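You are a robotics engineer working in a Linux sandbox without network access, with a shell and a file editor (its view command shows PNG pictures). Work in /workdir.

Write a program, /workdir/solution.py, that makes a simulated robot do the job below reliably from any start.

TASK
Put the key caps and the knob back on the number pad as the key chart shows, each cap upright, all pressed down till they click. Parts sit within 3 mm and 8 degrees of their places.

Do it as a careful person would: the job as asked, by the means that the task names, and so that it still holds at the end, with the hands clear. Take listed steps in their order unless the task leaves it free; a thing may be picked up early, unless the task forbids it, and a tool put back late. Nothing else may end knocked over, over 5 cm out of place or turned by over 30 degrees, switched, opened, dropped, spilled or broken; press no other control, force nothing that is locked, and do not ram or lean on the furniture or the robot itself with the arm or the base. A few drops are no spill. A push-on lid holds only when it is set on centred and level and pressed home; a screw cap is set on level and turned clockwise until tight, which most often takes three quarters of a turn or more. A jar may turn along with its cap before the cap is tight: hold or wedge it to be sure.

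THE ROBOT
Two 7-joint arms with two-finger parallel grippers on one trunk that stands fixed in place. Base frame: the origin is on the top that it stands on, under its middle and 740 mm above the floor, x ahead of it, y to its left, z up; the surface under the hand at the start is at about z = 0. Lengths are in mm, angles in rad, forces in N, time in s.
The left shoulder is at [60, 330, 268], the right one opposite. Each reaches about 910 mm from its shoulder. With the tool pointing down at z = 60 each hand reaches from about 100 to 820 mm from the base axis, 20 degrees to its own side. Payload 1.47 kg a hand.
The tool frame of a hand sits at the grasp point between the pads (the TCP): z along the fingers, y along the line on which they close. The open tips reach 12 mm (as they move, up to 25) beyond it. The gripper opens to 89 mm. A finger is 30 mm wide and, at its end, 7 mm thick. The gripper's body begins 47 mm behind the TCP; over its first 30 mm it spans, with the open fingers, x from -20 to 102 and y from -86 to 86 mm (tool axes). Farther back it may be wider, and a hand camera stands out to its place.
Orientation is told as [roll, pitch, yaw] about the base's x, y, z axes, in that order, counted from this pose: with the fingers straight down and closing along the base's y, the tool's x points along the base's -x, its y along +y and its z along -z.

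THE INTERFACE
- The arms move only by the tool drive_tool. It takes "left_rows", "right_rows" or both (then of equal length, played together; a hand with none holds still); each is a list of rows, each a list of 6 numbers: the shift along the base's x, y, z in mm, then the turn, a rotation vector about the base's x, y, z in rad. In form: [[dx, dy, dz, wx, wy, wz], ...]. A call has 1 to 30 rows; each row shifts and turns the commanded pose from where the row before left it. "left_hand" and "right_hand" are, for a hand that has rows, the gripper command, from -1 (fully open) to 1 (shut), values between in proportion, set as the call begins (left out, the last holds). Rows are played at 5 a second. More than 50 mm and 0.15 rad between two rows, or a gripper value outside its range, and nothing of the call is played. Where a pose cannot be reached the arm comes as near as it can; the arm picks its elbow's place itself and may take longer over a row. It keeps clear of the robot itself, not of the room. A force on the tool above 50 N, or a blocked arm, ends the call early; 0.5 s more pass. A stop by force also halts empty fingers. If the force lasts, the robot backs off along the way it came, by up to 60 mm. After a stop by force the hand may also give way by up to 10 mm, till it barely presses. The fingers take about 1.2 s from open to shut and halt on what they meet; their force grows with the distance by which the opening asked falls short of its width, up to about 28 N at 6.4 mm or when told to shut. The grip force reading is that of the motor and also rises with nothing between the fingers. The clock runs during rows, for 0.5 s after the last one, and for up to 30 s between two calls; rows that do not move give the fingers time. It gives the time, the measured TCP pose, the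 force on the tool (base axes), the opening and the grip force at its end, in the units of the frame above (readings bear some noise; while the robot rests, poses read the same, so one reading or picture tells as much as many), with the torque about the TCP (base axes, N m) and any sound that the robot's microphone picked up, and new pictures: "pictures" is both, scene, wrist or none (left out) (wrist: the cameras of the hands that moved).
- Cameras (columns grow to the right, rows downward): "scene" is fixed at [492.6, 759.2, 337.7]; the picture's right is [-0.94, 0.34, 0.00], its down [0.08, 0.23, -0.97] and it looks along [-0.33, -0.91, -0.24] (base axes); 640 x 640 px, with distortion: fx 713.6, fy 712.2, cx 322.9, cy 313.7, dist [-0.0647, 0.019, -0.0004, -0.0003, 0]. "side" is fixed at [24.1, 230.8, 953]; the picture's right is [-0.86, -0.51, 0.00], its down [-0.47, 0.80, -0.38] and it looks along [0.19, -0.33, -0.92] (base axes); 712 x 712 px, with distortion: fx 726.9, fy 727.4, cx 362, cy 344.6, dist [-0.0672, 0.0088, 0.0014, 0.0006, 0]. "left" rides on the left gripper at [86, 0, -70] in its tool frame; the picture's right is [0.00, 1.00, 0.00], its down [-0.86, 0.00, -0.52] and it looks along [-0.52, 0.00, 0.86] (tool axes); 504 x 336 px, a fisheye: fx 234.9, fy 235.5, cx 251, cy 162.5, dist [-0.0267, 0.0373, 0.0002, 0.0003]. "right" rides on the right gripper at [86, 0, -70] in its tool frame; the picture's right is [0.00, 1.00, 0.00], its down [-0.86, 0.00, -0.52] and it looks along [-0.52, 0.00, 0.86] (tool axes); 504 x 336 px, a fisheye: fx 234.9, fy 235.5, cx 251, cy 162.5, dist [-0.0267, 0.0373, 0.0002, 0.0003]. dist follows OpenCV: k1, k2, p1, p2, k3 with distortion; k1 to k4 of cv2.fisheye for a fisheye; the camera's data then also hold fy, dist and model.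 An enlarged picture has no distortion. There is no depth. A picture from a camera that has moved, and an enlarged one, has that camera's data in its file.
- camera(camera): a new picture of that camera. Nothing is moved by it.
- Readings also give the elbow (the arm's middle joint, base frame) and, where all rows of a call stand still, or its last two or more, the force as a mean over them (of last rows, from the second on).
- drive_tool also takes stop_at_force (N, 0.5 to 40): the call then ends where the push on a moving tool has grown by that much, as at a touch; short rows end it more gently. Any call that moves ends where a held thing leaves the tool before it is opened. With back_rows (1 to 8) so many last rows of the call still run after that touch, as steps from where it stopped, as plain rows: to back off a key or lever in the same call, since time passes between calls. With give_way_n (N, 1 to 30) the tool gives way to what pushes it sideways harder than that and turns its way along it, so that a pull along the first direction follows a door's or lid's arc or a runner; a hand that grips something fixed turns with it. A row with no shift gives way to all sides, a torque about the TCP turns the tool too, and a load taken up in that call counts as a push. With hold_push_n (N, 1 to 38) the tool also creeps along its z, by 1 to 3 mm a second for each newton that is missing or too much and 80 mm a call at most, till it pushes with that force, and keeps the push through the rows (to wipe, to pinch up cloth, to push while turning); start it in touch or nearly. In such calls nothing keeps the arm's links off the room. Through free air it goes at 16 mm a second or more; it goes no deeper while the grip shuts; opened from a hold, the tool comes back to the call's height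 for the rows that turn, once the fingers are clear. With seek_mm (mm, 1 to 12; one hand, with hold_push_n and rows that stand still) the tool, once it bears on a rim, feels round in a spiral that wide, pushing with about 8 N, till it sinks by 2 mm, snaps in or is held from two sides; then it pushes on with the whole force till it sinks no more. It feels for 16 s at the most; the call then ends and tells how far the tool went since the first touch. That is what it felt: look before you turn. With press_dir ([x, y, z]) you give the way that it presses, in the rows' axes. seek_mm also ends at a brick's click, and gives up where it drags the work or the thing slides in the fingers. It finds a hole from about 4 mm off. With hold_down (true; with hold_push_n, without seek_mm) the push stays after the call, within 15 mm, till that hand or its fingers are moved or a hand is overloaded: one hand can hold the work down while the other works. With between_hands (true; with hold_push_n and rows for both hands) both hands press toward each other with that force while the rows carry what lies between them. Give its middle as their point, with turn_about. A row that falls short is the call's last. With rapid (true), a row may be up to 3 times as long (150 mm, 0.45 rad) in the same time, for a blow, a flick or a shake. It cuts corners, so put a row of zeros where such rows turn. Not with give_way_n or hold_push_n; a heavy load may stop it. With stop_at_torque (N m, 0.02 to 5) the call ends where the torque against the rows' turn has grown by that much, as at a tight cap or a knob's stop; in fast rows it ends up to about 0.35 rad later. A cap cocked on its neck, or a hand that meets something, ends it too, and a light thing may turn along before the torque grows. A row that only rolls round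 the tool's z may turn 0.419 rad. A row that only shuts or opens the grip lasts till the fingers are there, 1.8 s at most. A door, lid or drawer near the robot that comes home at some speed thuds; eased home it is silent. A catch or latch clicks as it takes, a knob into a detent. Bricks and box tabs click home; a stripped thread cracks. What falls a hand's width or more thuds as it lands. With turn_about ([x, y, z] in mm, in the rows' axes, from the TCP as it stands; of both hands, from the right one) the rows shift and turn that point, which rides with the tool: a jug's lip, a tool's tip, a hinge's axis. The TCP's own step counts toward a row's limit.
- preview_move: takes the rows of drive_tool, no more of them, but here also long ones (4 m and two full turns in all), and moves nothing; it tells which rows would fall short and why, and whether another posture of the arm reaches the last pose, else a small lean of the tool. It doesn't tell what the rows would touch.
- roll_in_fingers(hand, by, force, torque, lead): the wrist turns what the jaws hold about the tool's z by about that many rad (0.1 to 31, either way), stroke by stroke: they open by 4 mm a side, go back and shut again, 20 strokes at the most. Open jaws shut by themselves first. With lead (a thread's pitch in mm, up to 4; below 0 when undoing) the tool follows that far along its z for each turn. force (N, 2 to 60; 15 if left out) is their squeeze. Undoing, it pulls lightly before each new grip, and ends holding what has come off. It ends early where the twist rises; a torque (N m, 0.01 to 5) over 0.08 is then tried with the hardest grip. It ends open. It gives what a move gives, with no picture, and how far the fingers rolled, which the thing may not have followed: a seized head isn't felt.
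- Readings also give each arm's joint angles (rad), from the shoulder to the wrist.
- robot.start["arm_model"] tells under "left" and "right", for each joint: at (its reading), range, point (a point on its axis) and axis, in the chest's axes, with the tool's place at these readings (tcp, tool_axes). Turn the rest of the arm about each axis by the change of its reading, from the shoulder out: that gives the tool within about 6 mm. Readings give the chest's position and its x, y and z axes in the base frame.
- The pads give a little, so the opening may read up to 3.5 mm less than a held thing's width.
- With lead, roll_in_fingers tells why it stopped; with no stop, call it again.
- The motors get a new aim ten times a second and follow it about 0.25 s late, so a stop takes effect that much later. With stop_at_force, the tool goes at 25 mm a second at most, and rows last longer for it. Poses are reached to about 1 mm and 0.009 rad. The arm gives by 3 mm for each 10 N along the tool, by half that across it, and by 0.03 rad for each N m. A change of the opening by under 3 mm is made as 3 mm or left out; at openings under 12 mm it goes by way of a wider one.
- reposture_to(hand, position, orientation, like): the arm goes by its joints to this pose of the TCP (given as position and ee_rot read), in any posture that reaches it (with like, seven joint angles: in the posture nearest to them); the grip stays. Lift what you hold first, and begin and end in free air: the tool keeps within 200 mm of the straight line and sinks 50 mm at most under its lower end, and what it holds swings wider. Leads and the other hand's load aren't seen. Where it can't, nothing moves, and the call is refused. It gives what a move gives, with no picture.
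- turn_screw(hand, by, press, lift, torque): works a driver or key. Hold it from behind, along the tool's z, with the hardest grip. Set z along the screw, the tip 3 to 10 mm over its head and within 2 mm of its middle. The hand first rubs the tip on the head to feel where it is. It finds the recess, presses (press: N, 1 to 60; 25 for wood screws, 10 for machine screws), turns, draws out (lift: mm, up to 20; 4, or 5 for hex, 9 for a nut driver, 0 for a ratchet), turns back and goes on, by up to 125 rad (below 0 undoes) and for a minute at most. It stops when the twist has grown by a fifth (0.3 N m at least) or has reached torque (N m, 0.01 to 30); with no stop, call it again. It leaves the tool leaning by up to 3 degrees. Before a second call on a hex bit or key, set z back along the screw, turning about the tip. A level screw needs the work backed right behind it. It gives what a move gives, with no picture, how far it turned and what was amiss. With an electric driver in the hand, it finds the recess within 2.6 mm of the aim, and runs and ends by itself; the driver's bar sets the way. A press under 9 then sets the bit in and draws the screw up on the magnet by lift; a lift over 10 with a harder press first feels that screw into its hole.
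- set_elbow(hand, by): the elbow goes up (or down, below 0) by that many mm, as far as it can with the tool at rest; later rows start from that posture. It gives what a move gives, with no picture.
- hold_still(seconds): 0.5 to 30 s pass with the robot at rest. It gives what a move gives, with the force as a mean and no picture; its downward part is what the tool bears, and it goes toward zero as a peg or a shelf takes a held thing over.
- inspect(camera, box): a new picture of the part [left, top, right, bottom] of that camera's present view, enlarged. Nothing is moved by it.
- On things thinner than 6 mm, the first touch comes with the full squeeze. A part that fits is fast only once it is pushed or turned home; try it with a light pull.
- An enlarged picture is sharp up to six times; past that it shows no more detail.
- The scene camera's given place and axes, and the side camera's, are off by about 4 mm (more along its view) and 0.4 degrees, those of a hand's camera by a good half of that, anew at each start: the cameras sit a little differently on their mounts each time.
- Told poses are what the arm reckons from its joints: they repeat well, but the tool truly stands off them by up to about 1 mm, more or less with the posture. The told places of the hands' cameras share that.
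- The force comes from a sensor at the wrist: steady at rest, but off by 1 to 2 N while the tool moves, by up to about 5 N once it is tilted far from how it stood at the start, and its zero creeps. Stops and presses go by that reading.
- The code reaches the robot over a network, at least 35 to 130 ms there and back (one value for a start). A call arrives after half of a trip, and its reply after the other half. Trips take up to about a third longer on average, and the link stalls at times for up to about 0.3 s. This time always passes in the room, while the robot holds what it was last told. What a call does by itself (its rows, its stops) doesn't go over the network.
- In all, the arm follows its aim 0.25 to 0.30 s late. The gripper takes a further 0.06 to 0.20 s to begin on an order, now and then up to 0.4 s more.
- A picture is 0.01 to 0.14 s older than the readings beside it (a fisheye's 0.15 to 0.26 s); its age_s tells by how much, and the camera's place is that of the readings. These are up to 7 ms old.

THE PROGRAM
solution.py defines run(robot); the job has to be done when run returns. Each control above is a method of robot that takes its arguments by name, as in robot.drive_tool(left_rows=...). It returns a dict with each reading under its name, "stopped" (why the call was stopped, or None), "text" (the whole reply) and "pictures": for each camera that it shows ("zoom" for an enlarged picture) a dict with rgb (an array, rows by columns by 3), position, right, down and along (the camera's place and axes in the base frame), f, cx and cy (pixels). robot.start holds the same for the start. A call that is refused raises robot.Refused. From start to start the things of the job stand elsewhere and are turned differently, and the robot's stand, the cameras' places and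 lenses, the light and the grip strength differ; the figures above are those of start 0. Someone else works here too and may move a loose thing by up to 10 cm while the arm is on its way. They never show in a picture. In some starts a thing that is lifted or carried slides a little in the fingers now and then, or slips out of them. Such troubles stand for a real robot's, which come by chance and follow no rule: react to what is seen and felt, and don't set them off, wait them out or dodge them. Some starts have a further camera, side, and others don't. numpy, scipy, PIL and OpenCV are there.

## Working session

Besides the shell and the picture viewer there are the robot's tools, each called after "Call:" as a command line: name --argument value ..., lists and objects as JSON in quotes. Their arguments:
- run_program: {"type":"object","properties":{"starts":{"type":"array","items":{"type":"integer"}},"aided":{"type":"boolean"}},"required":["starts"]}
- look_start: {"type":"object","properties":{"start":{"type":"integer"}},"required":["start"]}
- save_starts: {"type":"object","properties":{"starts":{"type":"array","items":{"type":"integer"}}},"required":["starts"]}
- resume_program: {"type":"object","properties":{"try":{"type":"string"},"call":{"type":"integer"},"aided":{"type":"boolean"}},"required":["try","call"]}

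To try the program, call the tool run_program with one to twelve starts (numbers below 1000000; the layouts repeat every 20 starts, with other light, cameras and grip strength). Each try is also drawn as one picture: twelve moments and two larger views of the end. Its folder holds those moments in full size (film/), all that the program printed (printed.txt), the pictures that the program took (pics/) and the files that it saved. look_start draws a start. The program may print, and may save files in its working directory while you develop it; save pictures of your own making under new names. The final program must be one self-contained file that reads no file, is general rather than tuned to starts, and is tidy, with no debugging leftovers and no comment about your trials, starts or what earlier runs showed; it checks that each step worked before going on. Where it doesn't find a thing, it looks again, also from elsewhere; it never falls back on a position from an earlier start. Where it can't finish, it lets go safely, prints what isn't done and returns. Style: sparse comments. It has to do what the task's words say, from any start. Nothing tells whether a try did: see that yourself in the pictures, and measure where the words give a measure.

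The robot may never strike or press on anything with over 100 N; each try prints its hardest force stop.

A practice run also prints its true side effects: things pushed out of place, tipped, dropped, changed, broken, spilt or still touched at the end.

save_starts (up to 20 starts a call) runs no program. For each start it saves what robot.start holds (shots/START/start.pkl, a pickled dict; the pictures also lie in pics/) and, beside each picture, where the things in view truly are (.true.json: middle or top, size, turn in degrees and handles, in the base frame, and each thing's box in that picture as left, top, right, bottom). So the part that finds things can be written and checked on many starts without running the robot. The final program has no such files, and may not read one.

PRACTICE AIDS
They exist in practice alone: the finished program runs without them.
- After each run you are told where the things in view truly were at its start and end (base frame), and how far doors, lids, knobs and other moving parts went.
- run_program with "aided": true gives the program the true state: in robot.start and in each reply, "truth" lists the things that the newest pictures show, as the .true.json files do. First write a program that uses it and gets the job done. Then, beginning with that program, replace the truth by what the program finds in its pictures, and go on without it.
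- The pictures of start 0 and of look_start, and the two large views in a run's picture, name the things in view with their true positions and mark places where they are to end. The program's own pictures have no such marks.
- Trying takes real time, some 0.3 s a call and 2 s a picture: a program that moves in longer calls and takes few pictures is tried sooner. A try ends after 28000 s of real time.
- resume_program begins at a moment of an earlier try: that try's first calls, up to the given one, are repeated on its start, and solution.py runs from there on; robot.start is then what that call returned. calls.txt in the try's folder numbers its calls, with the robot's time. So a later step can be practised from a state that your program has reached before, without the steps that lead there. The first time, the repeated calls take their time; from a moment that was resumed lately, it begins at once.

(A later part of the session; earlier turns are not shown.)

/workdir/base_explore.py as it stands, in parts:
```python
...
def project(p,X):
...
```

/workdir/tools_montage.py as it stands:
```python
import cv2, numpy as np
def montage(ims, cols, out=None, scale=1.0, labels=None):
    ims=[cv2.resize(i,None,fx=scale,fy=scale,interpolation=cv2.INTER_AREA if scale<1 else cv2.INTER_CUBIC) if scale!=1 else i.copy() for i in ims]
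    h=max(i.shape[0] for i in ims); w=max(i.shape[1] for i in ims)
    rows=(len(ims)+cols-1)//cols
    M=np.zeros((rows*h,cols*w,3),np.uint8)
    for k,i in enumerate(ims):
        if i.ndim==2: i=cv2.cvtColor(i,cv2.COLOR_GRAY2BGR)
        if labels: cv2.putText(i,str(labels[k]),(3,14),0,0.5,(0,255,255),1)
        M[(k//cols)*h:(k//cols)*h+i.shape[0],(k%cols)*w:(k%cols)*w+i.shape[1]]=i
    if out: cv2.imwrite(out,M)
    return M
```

```bash
cd /workdir && cut -c1-170 runs/010_start0/printed.txt
```

```text
reposture [299.8, -100.0, 149.9] [0.0, 0.0, -0.501] F [-0.2, -0.2, -0.3] gap 88.7 []
[0.508, -0.372, 0.255, 2.639, 0.12, 0.869, -1.972]
===== Num
look [ 211.83 -105.56   13.9 ] 0.98629135
touch [212.1, -105.5, 24.8] [0.0, 0.007, -0.03] F [0.1, 0.0, 0.3] gap 25.6 ['stopped in row 6 (right hand): the force on the tool changed by as much as was asked; the ']
stopped in row 6 (right hand): the force on the tool changed by as much as was asked; the commanded pose now lies on the row's line, as far along as the tool got
rest [212.0, -105.6, 24.8] [0.0, 0.007, -0.03] F [0.0, -0.01, 0.23] gap 25.6 []
grasp Num [211.6, -105.8, 36.3] [0.0, 0.007, -0.03] F [-0.04, -0.12, -0.07] gap 14.4 []
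touch z 24.82 rel [ 0.    0.   22.48]
held free z [-0.2   1.13 21.61] 0.9593074
held fixed z [-0.99  1.14 22.47] 0.95852405
pad [267.32   3.    -0.32  -1.57] 9
align 30 [-0.71  0.02 30.45]
align 24.5 [ 0.79 -0.36 24.35]
[ 0.79 -0.36 24.35]
[ 0.19 -0.38 19.05] [304.7, 30.3, 55.2] [0.002, -0.003, 0.0] F [-0.1, -0.2, 0.7] gap 14.4 ['stopped in row 10 (right hand): the force on the tool changed by as much as wa
[ 0.19 -0.38 19.05] [304.7, 30.3, 55.2] [0.002, -0.003, 0.0] F [-0.12, -0.2, 0.84] gap 14.4 []
open [304.7, 30.3, 55.2] [0.002, -0.003, 0.0] F [-0.09, -0.18, 0.27] gap 20.3 []
legend [-0.26  0.13 33.39] [-0.22 -0.05 -0.49] 0.97765464
over [306.2, 31.8, 60.9] [0.002, -0.003, 0.0] F [0.1, -0.3, 0.06] gap 0.0 []
p [306.3, 31.8, 59.0] [0.002, -0.003, 0.0] F [-0.02, -0.22, 0.24] gap 0.0 []
p [306.3, 31.8, 58.0] [0.002, -0.003, 0.0] F [-0.02, -0.15, 0.15] gap 0.0 []
p [306.3, 31.9, 57.0] [0.002, -0.003, 0.0] F [-0.06, -0.2, 0.38] gap 0.0 []
p [306.3, 32.1, 56.9] [0.002, -0.003, 0.0] F [-0.4, -0.59, 2.37] gap 0.0 []
p [306.3, 32.4, 56.9] [0.002, -0.003, 0.0] F [-0.99, -1.06, 4.78] gap 0.0 []
p [306.3, 32.4, 56.8] [0.002, -0.003, 0.0] F [-1.03, -0.87, 6.49] gap 0.0 []
p [306.3, 32.5, 56.6] [0.004, -0.003, 0.0] F [-1.49, -1.2, 8.33] gap 0.0 []
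p [306.3, 32.6, 56.5] [0.002, -0.003, 0.0] F [-1.59, -1.4, 8.62] gap 0.0 []
p [306.1, 32.3, 55.7] [0.002, -0.003, 0.0] F [-2.16, -2.56, 9.83] gap 0.0 ['heard: snap']
legend [-0.38  0.1  32.18] [-0.03 -0.08 -0.35] 0.9858224
===== -
look [ 357.2  -170.15   13.52] 0.99475193
touch [356.9, -170.0, 24.9] [0.0, 0.002, -1.464] F [-0.1, -0.1, 0.6] gap 25.9 ['stopped in row 6 (right hand): the force on the tool changed by as much as was asked; the 
stopped in row 6 (right hand): the force on the tool changed by as much as was asked; the commanded pose now lies on the row's line, as far along as the tool got
rest [356.9, -170.0, 24.9] [0.0, 0.002, -1.464] F [-0.12, -0.14, 0.55] gap 25.9 []
grasp - [356.5, -170.4, 37.7] [0.0, 0.002, -1.464] F [-0.27, -0.64, 2.68] gap 0.0 []
touch z 24.919999999999998 rel [ 0.    0.   23.78]
held free z [ 1.08  0.81 23.1 ] 0.21189457
held fixed z [ 0.49  0.82 23.78] 0.21273659
pad [267.16   2.81  -0.35  -1.57] 13
align 30 [-0.01 -0.59 30.47]
align 24.5 [ 0.29  0.41 24.57]
[ 0.29  0.41 24.57]
[ 0.19 -0.09 17.67] [267.9, 30.7, 55.1] [0.0, 0.004, 0.0] F [0.2, -0.2, 0.3] gap 0.0 []
[ 0.19 -0.09 17.87] [267.9, 30.7, 55.3] [0.0, 0.004, 0.0] F [0.14, -0.22, 0.3] gap 0.0 []
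open [267.9, 30.7, 55.3] [0.0, 0.004, 0.0] F [0.13, -0.26, 0.33] gap 20.0 []
legend [-5.89  0.73 44.92] [ 0.14 -0.03 -2.17] 0.51100993
over [266.7, 31.3, 61.9] [0.0, 0.004, 0.0] F [-0.16, -0.26, 0.01] gap 0.0 []
p [266.9, 31.4, 59.6] [0.0, 0.004, 0.0] F [-0.18, -0.14, 0.18] gap 0.0 []
p [266.9, 31.4, 58.6] [0.0, 0.004, 0.0] F [-0.05, -0.34, 0.29] gap 0.0 []
p [267.0, 31.4, 57.5] [0.0, 0.004, 0.0] F [0.14, -0.25, 0.39] gap 0.0 []
p [267.0, 31.6, 56.4] [0.0, 0.004, 0.0] F [0.09, -0.2, 0.19] gap 0.0 []
p [267.0, 31.4, 55.4] [0.0, 0.004, 0.0] F [-0.03, -0.22, 0.31] gap 0.0 []
p [266.8, 31.5, 54.1] [0.0, 0.004, 0.0] F [0.27, -0.51, 0.16] gap 0.0 []
p [266.9, 31.3, 53.3] [0.0, 0.004, 0.0] F [0.03, -0.4, 0.23] gap 0.0 []
p [266.8, 31.5, 52.1] [0.0, 0.004, 0.0] F [0.06, -0.46, 0.33] gap 0.0 []
p [267.0, 31.2, 51.3] [0.0, 0.004, 0.0] F [-0.01, -0.23, 0.51] gap 0.0 []
p [266.8, 31.2, 50.1] [0.0, 0.004, 0.0] F [-0.01, -0.37, 0.36] gap 0.0 []
p [266.9, 31.3, 49.2] [0.0, 0.004, 0.0] F [-0.11, -0.34, 0.4] gap 0.0 []
p [266.8, 31.3, 48.0] [0.0, 0.004, 0.0] F [-0.17, -0.37, 0.4] gap 0.0 []
p [266.8, 31.4, 47.1] [0.0, 0.004, 0.0] F [-0.17, -0.31, 0.26] gap 0.0 []
p [266.8, 31.5, 46.7] [0.0, 0.004, 0.0] F [-0.31, -0.36, 1.13] gap 0.0 []
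p [266.9, 31.6, 46.7] [0.0, 0.004, 0.0] F [-0.84, -1.06, 3.1] gap 0.0 []
p [266.9, 31.6, 46.7] [0.0, 0.004, 0.0] F [-1.51, -2.18, 5.68] gap 0.0 []
legend [-6.11 -2.6  34.24] [-0.   -0.03 -6.46] 0.36931196
===== 3
look [ 191.65 -140.8    13.97] 0.9953771
touch [191.6, -141.5, 25.0] [0.004, -0.004, -1.761] F [0.1, -0.3, 0.3] gap 25.9 ['stopped in row 6 (right hand): the force on the tool changed by as much as was asked; th
stopped in row 6 (right hand): the force on the tool changed by as much as was asked; the commanded pose now lies on the row's line, as far along as the tool got
rest [191.6, -141.5, 25.1] [0.004, -0.004, -1.761] F [-0.13, -0.37, 0.39] gap 25.9 []
grasp 3 [191.4, -141.7, 36.3] [0.004, -0.004, -1.761] F [-0.18, -0.26, 0.25] gap 14.4 []
touch z 25.12 rel [ 0.    0.   22.18]
held free z [-1.34  1.36 22.53] 0.9807354
held fixed z [-1.02  1.36 22.19] 0.9808634
pad [267.15   2.93  -0.06  -1.57] 11
align 30 [ 0.14 -0.61 29.96]
align 24.5 [ 0.04 -0.61 24.46]
[ 0.04 -0.61 24.46]
[ 0.24  0.09 19.96] [285.7, 30.6, 56.1] [-0.003, 0.002, 0.002] F [0.0, 0.0, 0.5] gap 14.4 ['stopped in row 9 (right hand): the force on the tool changed by as much as was
[ 0.24  0.09 19.96] [285.7, 30.6, 56.1] [-0.003, 0.002, 0.002] F [-0.15, -0.15, 0.61] gap 14.4 []
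open [285.7, 30.6, 56.1] [-0.003, 0.002, 0.002] F [-0.14, -0.25, 0.54] gap 20.3 []
legend [-0.2   0.12 33.22] [-0.2  -0.01 -0.16] 0.9876864
over [286.3, 32.2, 60.7] [-0.003, 0.002, 0.002] F [-0.1, -0.36, 0.28] gap 0.0 []
p [286.1, 32.1, 58.7] [-0.003, 0.002, 0.002] F [-0.18, -0.19, 0.47] gap 0.0 []
p [286.0, 32.2, 57.8] [-0.003, 0.002, 0.002] F [-0.18, -0.44, 0.43] gap 0.0 []
p [286.3, 32.2, 57.2] [-0.003, 0.002, 0.002] F [-0.09, -0.31, 1.31] gap 0.0 []
p [286.4, 32.4, 57.1] [-0.003, 0.002, 0.002] F [-0.32, -0.57, 2.94] gap 0.0 []
p [286.5, 32.9, 56.9] [-0.003, 0.002, 0.002] F [-0.94, -1.18, 5.19] gap 0.0 []
p [286.5, 32.9, 56.8] [-0.002, 0.0, 0.002] F [-0.98, -1.0, 6.96] gap 0.0 []
p [286.5, 33.1, 56.6] [-0.002, 0.0, 0.002] F [-1.35, -1.41, 8.78] gap 0.0 []
p [286.3, 32.7, 55.7] [-0.003, 0.0, 0.002] F [-3.66, -2.27, 10.41] gap 0.0 ['heard: snap']
legend [-0.31  0.39 32.38] [-0.16  0.13 -0.  ] 0.99361706
===== 9
look [163.68  -6.38  14.07] 0.99597937
touch [164.2, -6.2, 24.7] [-0.004, -0.002, -1.092] F [0.2, -0.4, 0.7] gap 25.9 ['stopped in row 6 (right hand): the force on the tool changed by as much as was asked; the
stopped in row 6 (right hand): the force on the tool changed by as much as was asked; the commanded pose now lies on the row's line, as far along as the tool got
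rest [164.2, -6.1, 24.8] [-0.004, -0.002, -1.092] F [0.13, -0.39, 0.48] gap 25.9 []
grasp 9 [164.5, -6.2, 36.3] [-0.004, -0.002, -1.092] F [0.07, -0.43, 0.35] gap 14.4 []
touch z 24.825 rel [ 0.    0.   22.47]
held free z [ 1.42  0.34 21.58] 0.97084415
held fixed z [ 0.59  0.33 22.47] 0.9702315
pad [267.66   3.42  -0.49  -1.57] 11
align 30 [-0.29  0.35 30.21]
align 24.5 [ 0.61 -0.05 24.21]
[ 0.61 -0.05 24.21]
[ 0.31  0.35 19.71] [286.6, -6.3, 55.7] [0.007, -0.005, -1.569] F [0.1, -0.5, 0.7] gap 14.4 ['stopped in row 10 (right hand): the force on the tool changed by as much as 
[ 0.31  0.35 19.71] [286.6, -6.3, 55.7] [0.007, -0.005, -1.567] F [0.01, -0.48, 0.6] gap 14.4 []
open [286.6, -6.3, 55.6] [0.007, -0.005, -1.567] F [0.07, -0.4, 0.35] gap 20.0 []
legend [ 0.07  0.44 34.2 ] [-0.03  0.14  0.07] 0.9867053
over [286.6, -5.8, 61.1] [0.007, -0.005, -1.569] F [-0.11, -0.46, 0.37] gap 0.0 []
p [286.9, -5.8, 60.1] [0.007, -0.005, -1.568] F [0.0, -0.51, 0.36] gap 0.0 []
p [286.8, -5.9, 59.0] [0.007, -0.005, -1.568] F [-0.04, -0.39, 0.41] gap 0.0 []
p [286.7, -5.9, 57.9] [0.007, -0.005, -1.568] F [0.15, -0.39, 0.37] gap 0.0 []
p [286.6, -5.6, 57.2] [0.007, -0.005, -1.568] F [-0.11, -0.37, 0.87] gap 0.0 []
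p [286.7, -5.4, 57.1] [0.007, -0.005, -1.568] F [-0.42, -0.61, 2.87] gap 0.0 []
p [286.8, -5.1, 56.9] [0.007, -0.005, -1.568] F [-1.09, -1.32, 5.5] gap 0.0 []
p [286.8, -5.2, 56.9] [0.007, -0.003, -1.568] F [-1.28, -1.12, 7.33] gap 0.0 []
p [286.7, -5.3, 56.0] [0.007, -0.005, -1.568] F [-1.81, -1.64, 9.19] gap 0.0 ['heard: snap']
legend [-0.01  0.64 33.08] [-0.11  0.29  0.05] 0.99187833
===== 7
look [ 141.15 -122.55   14.43] 0.99498457
touch [140.8, -122.2, 24.8] [0.0, 0.003, 0.187] F [-0.3, -0.4, 1.7] gap 25.9 ['stopped in row 6 (right hand): the force on the tool changed by as much as was asked; the '
stopped in row 6 (right hand): the force on the tool changed by as much as was asked; the commanded pose now lies on the row's line, as far along as the tool got
rest [140.8, -122.2, 24.8] [0.0, 0.003, 0.187] F [-0.3, -0.35, 1.52] gap 25.9 []
grasp 7 [141.2, -121.8, 36.5] [0.002, 0.003, 0.187] F [-0.3, -0.5, 0.53] gap 14.4 []
touch z 24.885 rel [ 0.    0.   22.61]
held free z [ 1.67  0.49 21.96] 0.97729796
held fixed z [ 1.07  0.49 22.62] 0.97692406
pad [267.58   3.14  -0.63  -1.57] 9
align 30 [ 0.21 -0.63 29.21]
align 24.5 [ 0.31  0.07 24.41]
[ 0.31 -1.23 24.41]
[ 0.31 -0.29 20.61] [286.5, 11.3, 56.6] [0.0, 0.003, -1.567] F [0.1, 1.0, 0.6] gap 14.4 ['stopped in row 10 (right hand): the force on the tool changed by as much as was 
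[ 0.18 -0.59 21.01] [286.3, 11.0, 57.0] [0.002, 0.003, -1.566] F [0.21, 1.87, 0.58] gap 14.4 []
open [286.4, 10.6, 56.6] [-0.002, -0.003, -1.566] F [-0.25, 0.16, 0.87] gap 20.0 []
legend [-0.1  -0.17 34.03] [ 0.28 -0.02  0.82] 0.98873115
over [287.0, 12.6, 60.5] [-0.002, -0.003, -1.566] F [-0.09, -0.34, 0.29] gap 0.0 []
p [287.0, 12.5, 58.5] [-0.002, -0.003, -1.566] F [0.02, -0.29, 0.36] gap 0.0 []
p [287.0, 12.5, 57.5] [-0.002, -0.003, -1.566] F [0.06, -0.18, 0.33] gap 0.0 []
p [287.3, 12.7, 56.9] [-0.002, -0.003, -1.566] F [-0.09, -0.25, 1.31] gap 0.0 []
p [287.4, 12.8, 56.8] [-0.002, -0.003, -1.566] F [-0.31, -0.5, 2.93] gap 0.0 []
p [287.7, 13.2, 56.7] [-0.002, -0.003, -1.566] F [-0.7, -1.1, 5.0] gap 0.0 []
p [287.5, 13.2, 56.7] [0.002, -0.003, -1.568] F [0.04, -1.58, 6.79] gap 0.0 []
p [287.7, 13.3, 56.8] [0.002, -0.003, -1.566] F [-0.75, -2.18, 9.21] gap 0.0 []
p [287.4, 13.3, 55.7] [0.0, -0.003, -1.568] F [-0.87, -3.41, 10.31] gap 0.0 ['heard: snap']
legend [ 0.05  0.15 32.57] [ 0.13 -0.08  0.67] 0.9927373
===== Esc
look [ 372.85 -104.25   13.39] 0.9925393
touch [372.7, -104.1, 24.5] [-0.003, 0.002, -1.002] F [-0.5, -0.4, 1.1] gap 25.9 ['stopped in row 7 (right hand): the force on the tool changed by as much as was asked; t
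stopped in row 7 (right hand): the force on the tool changed by as much as was asked; the commanded pose now lies on the row's line, as far along as the tool got
rest [372.7, -104.1, 24.5] [-0.003, 0.002, -1.002] F [-0.23, -0.32, 0.65] gap 25.9 []
grasp Esc [372.8, -104.2, 37.5] [-0.003, 0.002, -1.002] F [-0.34, -0.44, 2.17] gap 0.0 []
touch z 24.54 rel [ 0.    0.   23.96]
held free z [ 3.88 -0.2  22.56] 0.37797895
held fixed z [ 2.68 -0.2  23.97] 0.3845864
pad [267.79   2.94  -0.3   -1.57] 10
align 30 [ 0.38 -0.27 29.43]
align 24.5 [-0.52  0.23 24.23]
[ 1.08  0.23 24.23]
[ 0.78  0.03 18.53] [268.8, 10.0, 56.2] [0.0, -0.004, -1.567] F [0.2, -0.3, 0.5] gap 0.0 []
[ 0.78  0.13 18.73] [268.8, 10.1, 56.4] [0.0, -0.004, -1.567] F [0.0, -0.28, 0.42] gap 0.0 []
open [268.7, 10.2, 56.9] [0.0, -0.002, -1.567] F [-0.74, -0.2, 1.3] gap 19.6 []
legend [ 5.42 -2.4  34.96] [-0.   -0.   11.56] 0.43286836
over [267.7, 12.8, 60.9] [0.0, -0.004, -1.567] F [-0.02, -0.46, 0.26] gap 0.0 []
p [267.6, 12.6, 58.8] [0.0, -0.004, -1.567] F [0.19, -0.39, 0.31] gap 0.0 []
p [267.6, 12.7, 57.6] [0.0, -0.004, -1.567] F [0.06, -0.37, 0.41] gap 0.0 []
p [267.6, 12.7, 56.7] [0.0, -0.004, -1.567] F [-0.01, -0.51, 0.6] gap 0.0 []
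p [267.7, 12.7, 55.5] [0.0, -0.004, -1.567] F [0.03, -0.47, 0.57] gap 0.0 []
p [267.4, 12.8, 54.7] [0.0, -0.004, -1.567] F [-0.03, -0.48, 0.55] gap 0.0 []
p [267.5, 12.7, 53.7] [0.0, -0.004, -1.567] F [0.07, -0.46, 0.36] gap 0.0 []
p [267.6, 12.7, 52.7] [0.0, -0.004, -1.567] F [0.07, -0.31, 0.46] gap 0.0 []
p [267.4, 12.7, 51.4] [0.0, -0.004, -1.567] F [-0.03, -0.24, 0.44] gap 0.0 []
p [267.4, 12.5, 50.4] [0.0, -0.004, -1.567] F [-0.14, -0.08, 0.5] gap 0.0 []
p [267.6, 12.6, 49.6] [0.0, -0.004, -1.567] F [-0.07, -0.08, 0.49] gap 0.0 []
p [267.6, 12.6, 49.7] [0.0, -0.004, -1.567] F [-0.06, -0.19, 0.5] gap 0.0 []
p [267.6, 12.8, 48.2] [0.0, -0.004, -1.567] F [-0.2, -0.31, 0.56] gap 0.0 []
p [267.7, 12.9, 48.1] [0.001, -0.002, -1.567] F [-0.7, -0.85, 3.01] gap 0.0 []
p [267.7, 13.0, 48.1] [0.003, -0.003, -1.569] F [-1.69, -1.98, 6.08] gap 0.0 []
p [267.6, 13.1, 48.1] [0.003, -0.003, -1.569] F [-2.46, -2.94, 8.59] gap 0.0 []
p [267.6, 13.3, 48.0] [0.005, -0.003, -1.569] F [-3.18, -3.95, 11.1] gap 0.0 []
legend [ 5.22 -1.6  34.94] [ 0.01 -0.01  9.59] 0.39727947
```

```bash
cd /workdir && cat tmp/mk_templates.py; python3 - <<'E'
import pickle
for r in (3,4,5,6,7):
    L=pickle.load(open(f'runs/00{r}_start0/log.pkl','rb')); print(r,[(l[0],l[1][0]) for l in L])
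E
```

```text
import sys; sys.path.insert(0,'.')
from base_explore import *
from tools_montage import *
import zlib,base64
out=pickle.load(open('tmp/capposes.pkl','rb'))
out['6'],out['9']=out['9'],out['6']
names=['Esc','Num','/','x','-','7','8','9','4','5','6','1','2','3','Del','+','Enter','0']
res=12; T=[]
for n in names:
    acc=[]
    for p,c,a in out[n]:
        up=np.array([-np.sin(a),np.cos(a)]); c=c+0.16*up
        im=rectify(p,c,13.6,9,9,res,a)[0].astype(np.float32)
        k=cv2.getStructuringElement(cv2.MORPH_ELLIPSE,(49,49))
        if n in('+','Enter','0'):
            g=im[...,0]; b=cv2.morphologyEx(cv2.GaussianBlur(g,(0,0),1.5),cv2.MORPH_OPEN,k); d=g-b
        else:
            g=im[...,1]; b=cv2.morphologyEx(cv2.GaussianBlur(g,(0,0),1.5),cv2.MORPH_CLOSE,k); d=1-g/b
        d=d[108-70:108+40,108-72:108+72]
        d=np.clip((d/np.percentile(d[d>0.5*d.max()],80)-0.06)/0.94,0,1)
        # pixel centres sit half a pixel off the 3 px/mm grid
        acc.append(d)
    d=np.mean(acc,0)
    d=cv2.warpAffine(d,np.float32([[1,0,-0.5],[0,1,-0.5]]),d.shape[::-1])
    T.append(cv2.resize(d[2:106],(36,26),interpolation=cv2.INTER_AREA))
T=np.array(T); Q=np.round(T*7).astype(np.uint8)
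print(T.shape, 'rows v from', (70-2-2)/12,'step -1/3; cols u from',(-72+2)/12)
s=base64.b85encode(zlib.compress(Q.tobytes(),9)).decode(); print(len(s))
open('tmp/glyphs.txt','w').write('\n'.join(s[i:i+96] for i in range(0,len(s),96)))
montage([(q*36).astype(np.uint8) for q in Q],6,'tmp/a.png',scale=6)Traceback (most recent call last):
  File "<stdin>", line 3, in <module>
FileNotFoundError: [Errno 2] No such file or directory: 'runs/003_start0/log.pkl'
```

```bash
cd /workdir && cat > tmp/chart.py <<'E'
import sys; sys.path.insert(0,'.')
from base_explore import *
from tools_montage import *
from scipy.optimize import minimize
def plane(v,U,V):
    x,yaw,lean=v; r=np.array([np.sin(yaw),-np.cos(yaw),0]); f=np.array([np.cos(yaw),np.sin(yaw),0]); up=f*np.sin(lean)+[0,0,np.cos(lean)]
    return np.array([x,0,0])+U[...,None]*r+V[...,None]*up
def samp(p,W):
    u=project(p,W.reshape(-1,3)).reshape(W.shape[:2]+(2,)).astype(np.float32)
    return cv2.remap(p['rgb'],u[...,0],u[...,1],cv2.INTER_LINEAR)
ims=[]
for s in (3,6,14,17,8,4):
    d=pickle.load(open(f'shots/{s}/start.pkl','rb')); P=d['pictures']
    U,V=np.meshgrid(np.arange(-130,200,2.),np.arange(200,0,-2.))
    def cost(v,b):
        W=plane(v*[100,1,1],U,V); A=[]
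        for c in('left','right'):
            g=samp(P[c],W).astype(np.float32); g=g[...,0]; ok=g>35
            g=cv2.GaussianBlur(g,(0,0),b)-cv2.GaussianBlur(g,(0,0),4*b); A.append((g,cv2.erode(ok.astype(np.uint8),np.ones((5,5)))>0))
        m=A[0][1]&A[1][1]; a,b_=A[0][0][m],A[1][0][m]
        return -a@b_/np.linalg.norm(a)/np.linalg.norm(b_)*m.mean()**0.3
    best=min(((cost(np.array([x,y,l]),2),x,y,l) for x in np.arange(4.2,5.8,.08) for y in np.arange(-.3,.31,.1) for l in(.35,.5,.65)))
    r=minimize(cost,best[1:],args=(1,),method='Nelder-Mead'); print(s,r.x,r.fun)
    U,V=np.meshgrid(np.arange(-200,320,1.),np.arange(330,-20,-1.))
    for c in('left','right'): ims.append(samp(P[c],plane(r.x*[100,1,1],U,V))[...,::-1].copy())
montage(ims,4,'tmp/a.png')
E
python3 tmp/chart.py; python3 -c "
import pickle
d=pickle.load(open('shots/0/start.pkl','rb')); print(d['arm_model']['right']['range'],d['arm_model']['left']['range'], d.keys())"
```

```text
3 [5.01598795 0.10182051 0.51879914] -0.8545097477090442
6 [4.8013549  0.06877913 0.54833639] -0.7117523229395831
14 [ 4.99431262 -0.13158819  0.53404194] -0.8682787939220056
17 [ 4.75110885 -0.1078024   0.52847826] -0.6533148394142172
8 [4.76309811 0.09816196 0.5836293 ] -0.7085811135055051
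4 [4.43203410e+00 5.45947913e-17 5.09611949e-01] -0.4593136041510646
[[-3.05433, 3.05433], [-2.02458, 2.05949], [-3.05433, 3.05433], [-0.05236, 3.15905], [-3.05433, 3.05433], [-1.65806, 3.10669], [-3.05433, 3.05433]] [[-3.05433, 3.05433], [-2.02458, 2.05949], [-3.05433, 3.05433], [-0.05236, 3.15905], [-3.05433, 3.05433], [-1.65806, 3.10669], [-3.05433, 3.05433]] dict_keys(['stopped', 'text', 'clock', 'left_position', 'left_ee_rot', 'left_force', 'left_torque', 'left_finger_gap', 'left_finger_force', 'left_joint angles', 'left_elbow', 'right_position', 'right_ee_rot', 'right_force', 'right_torque', 'right_finger_gap', 'right_finger_force', 'right_joint angles', 'right_elbow', 'chest position', 'chest axes', 'pictures', 'arm_model'])
```

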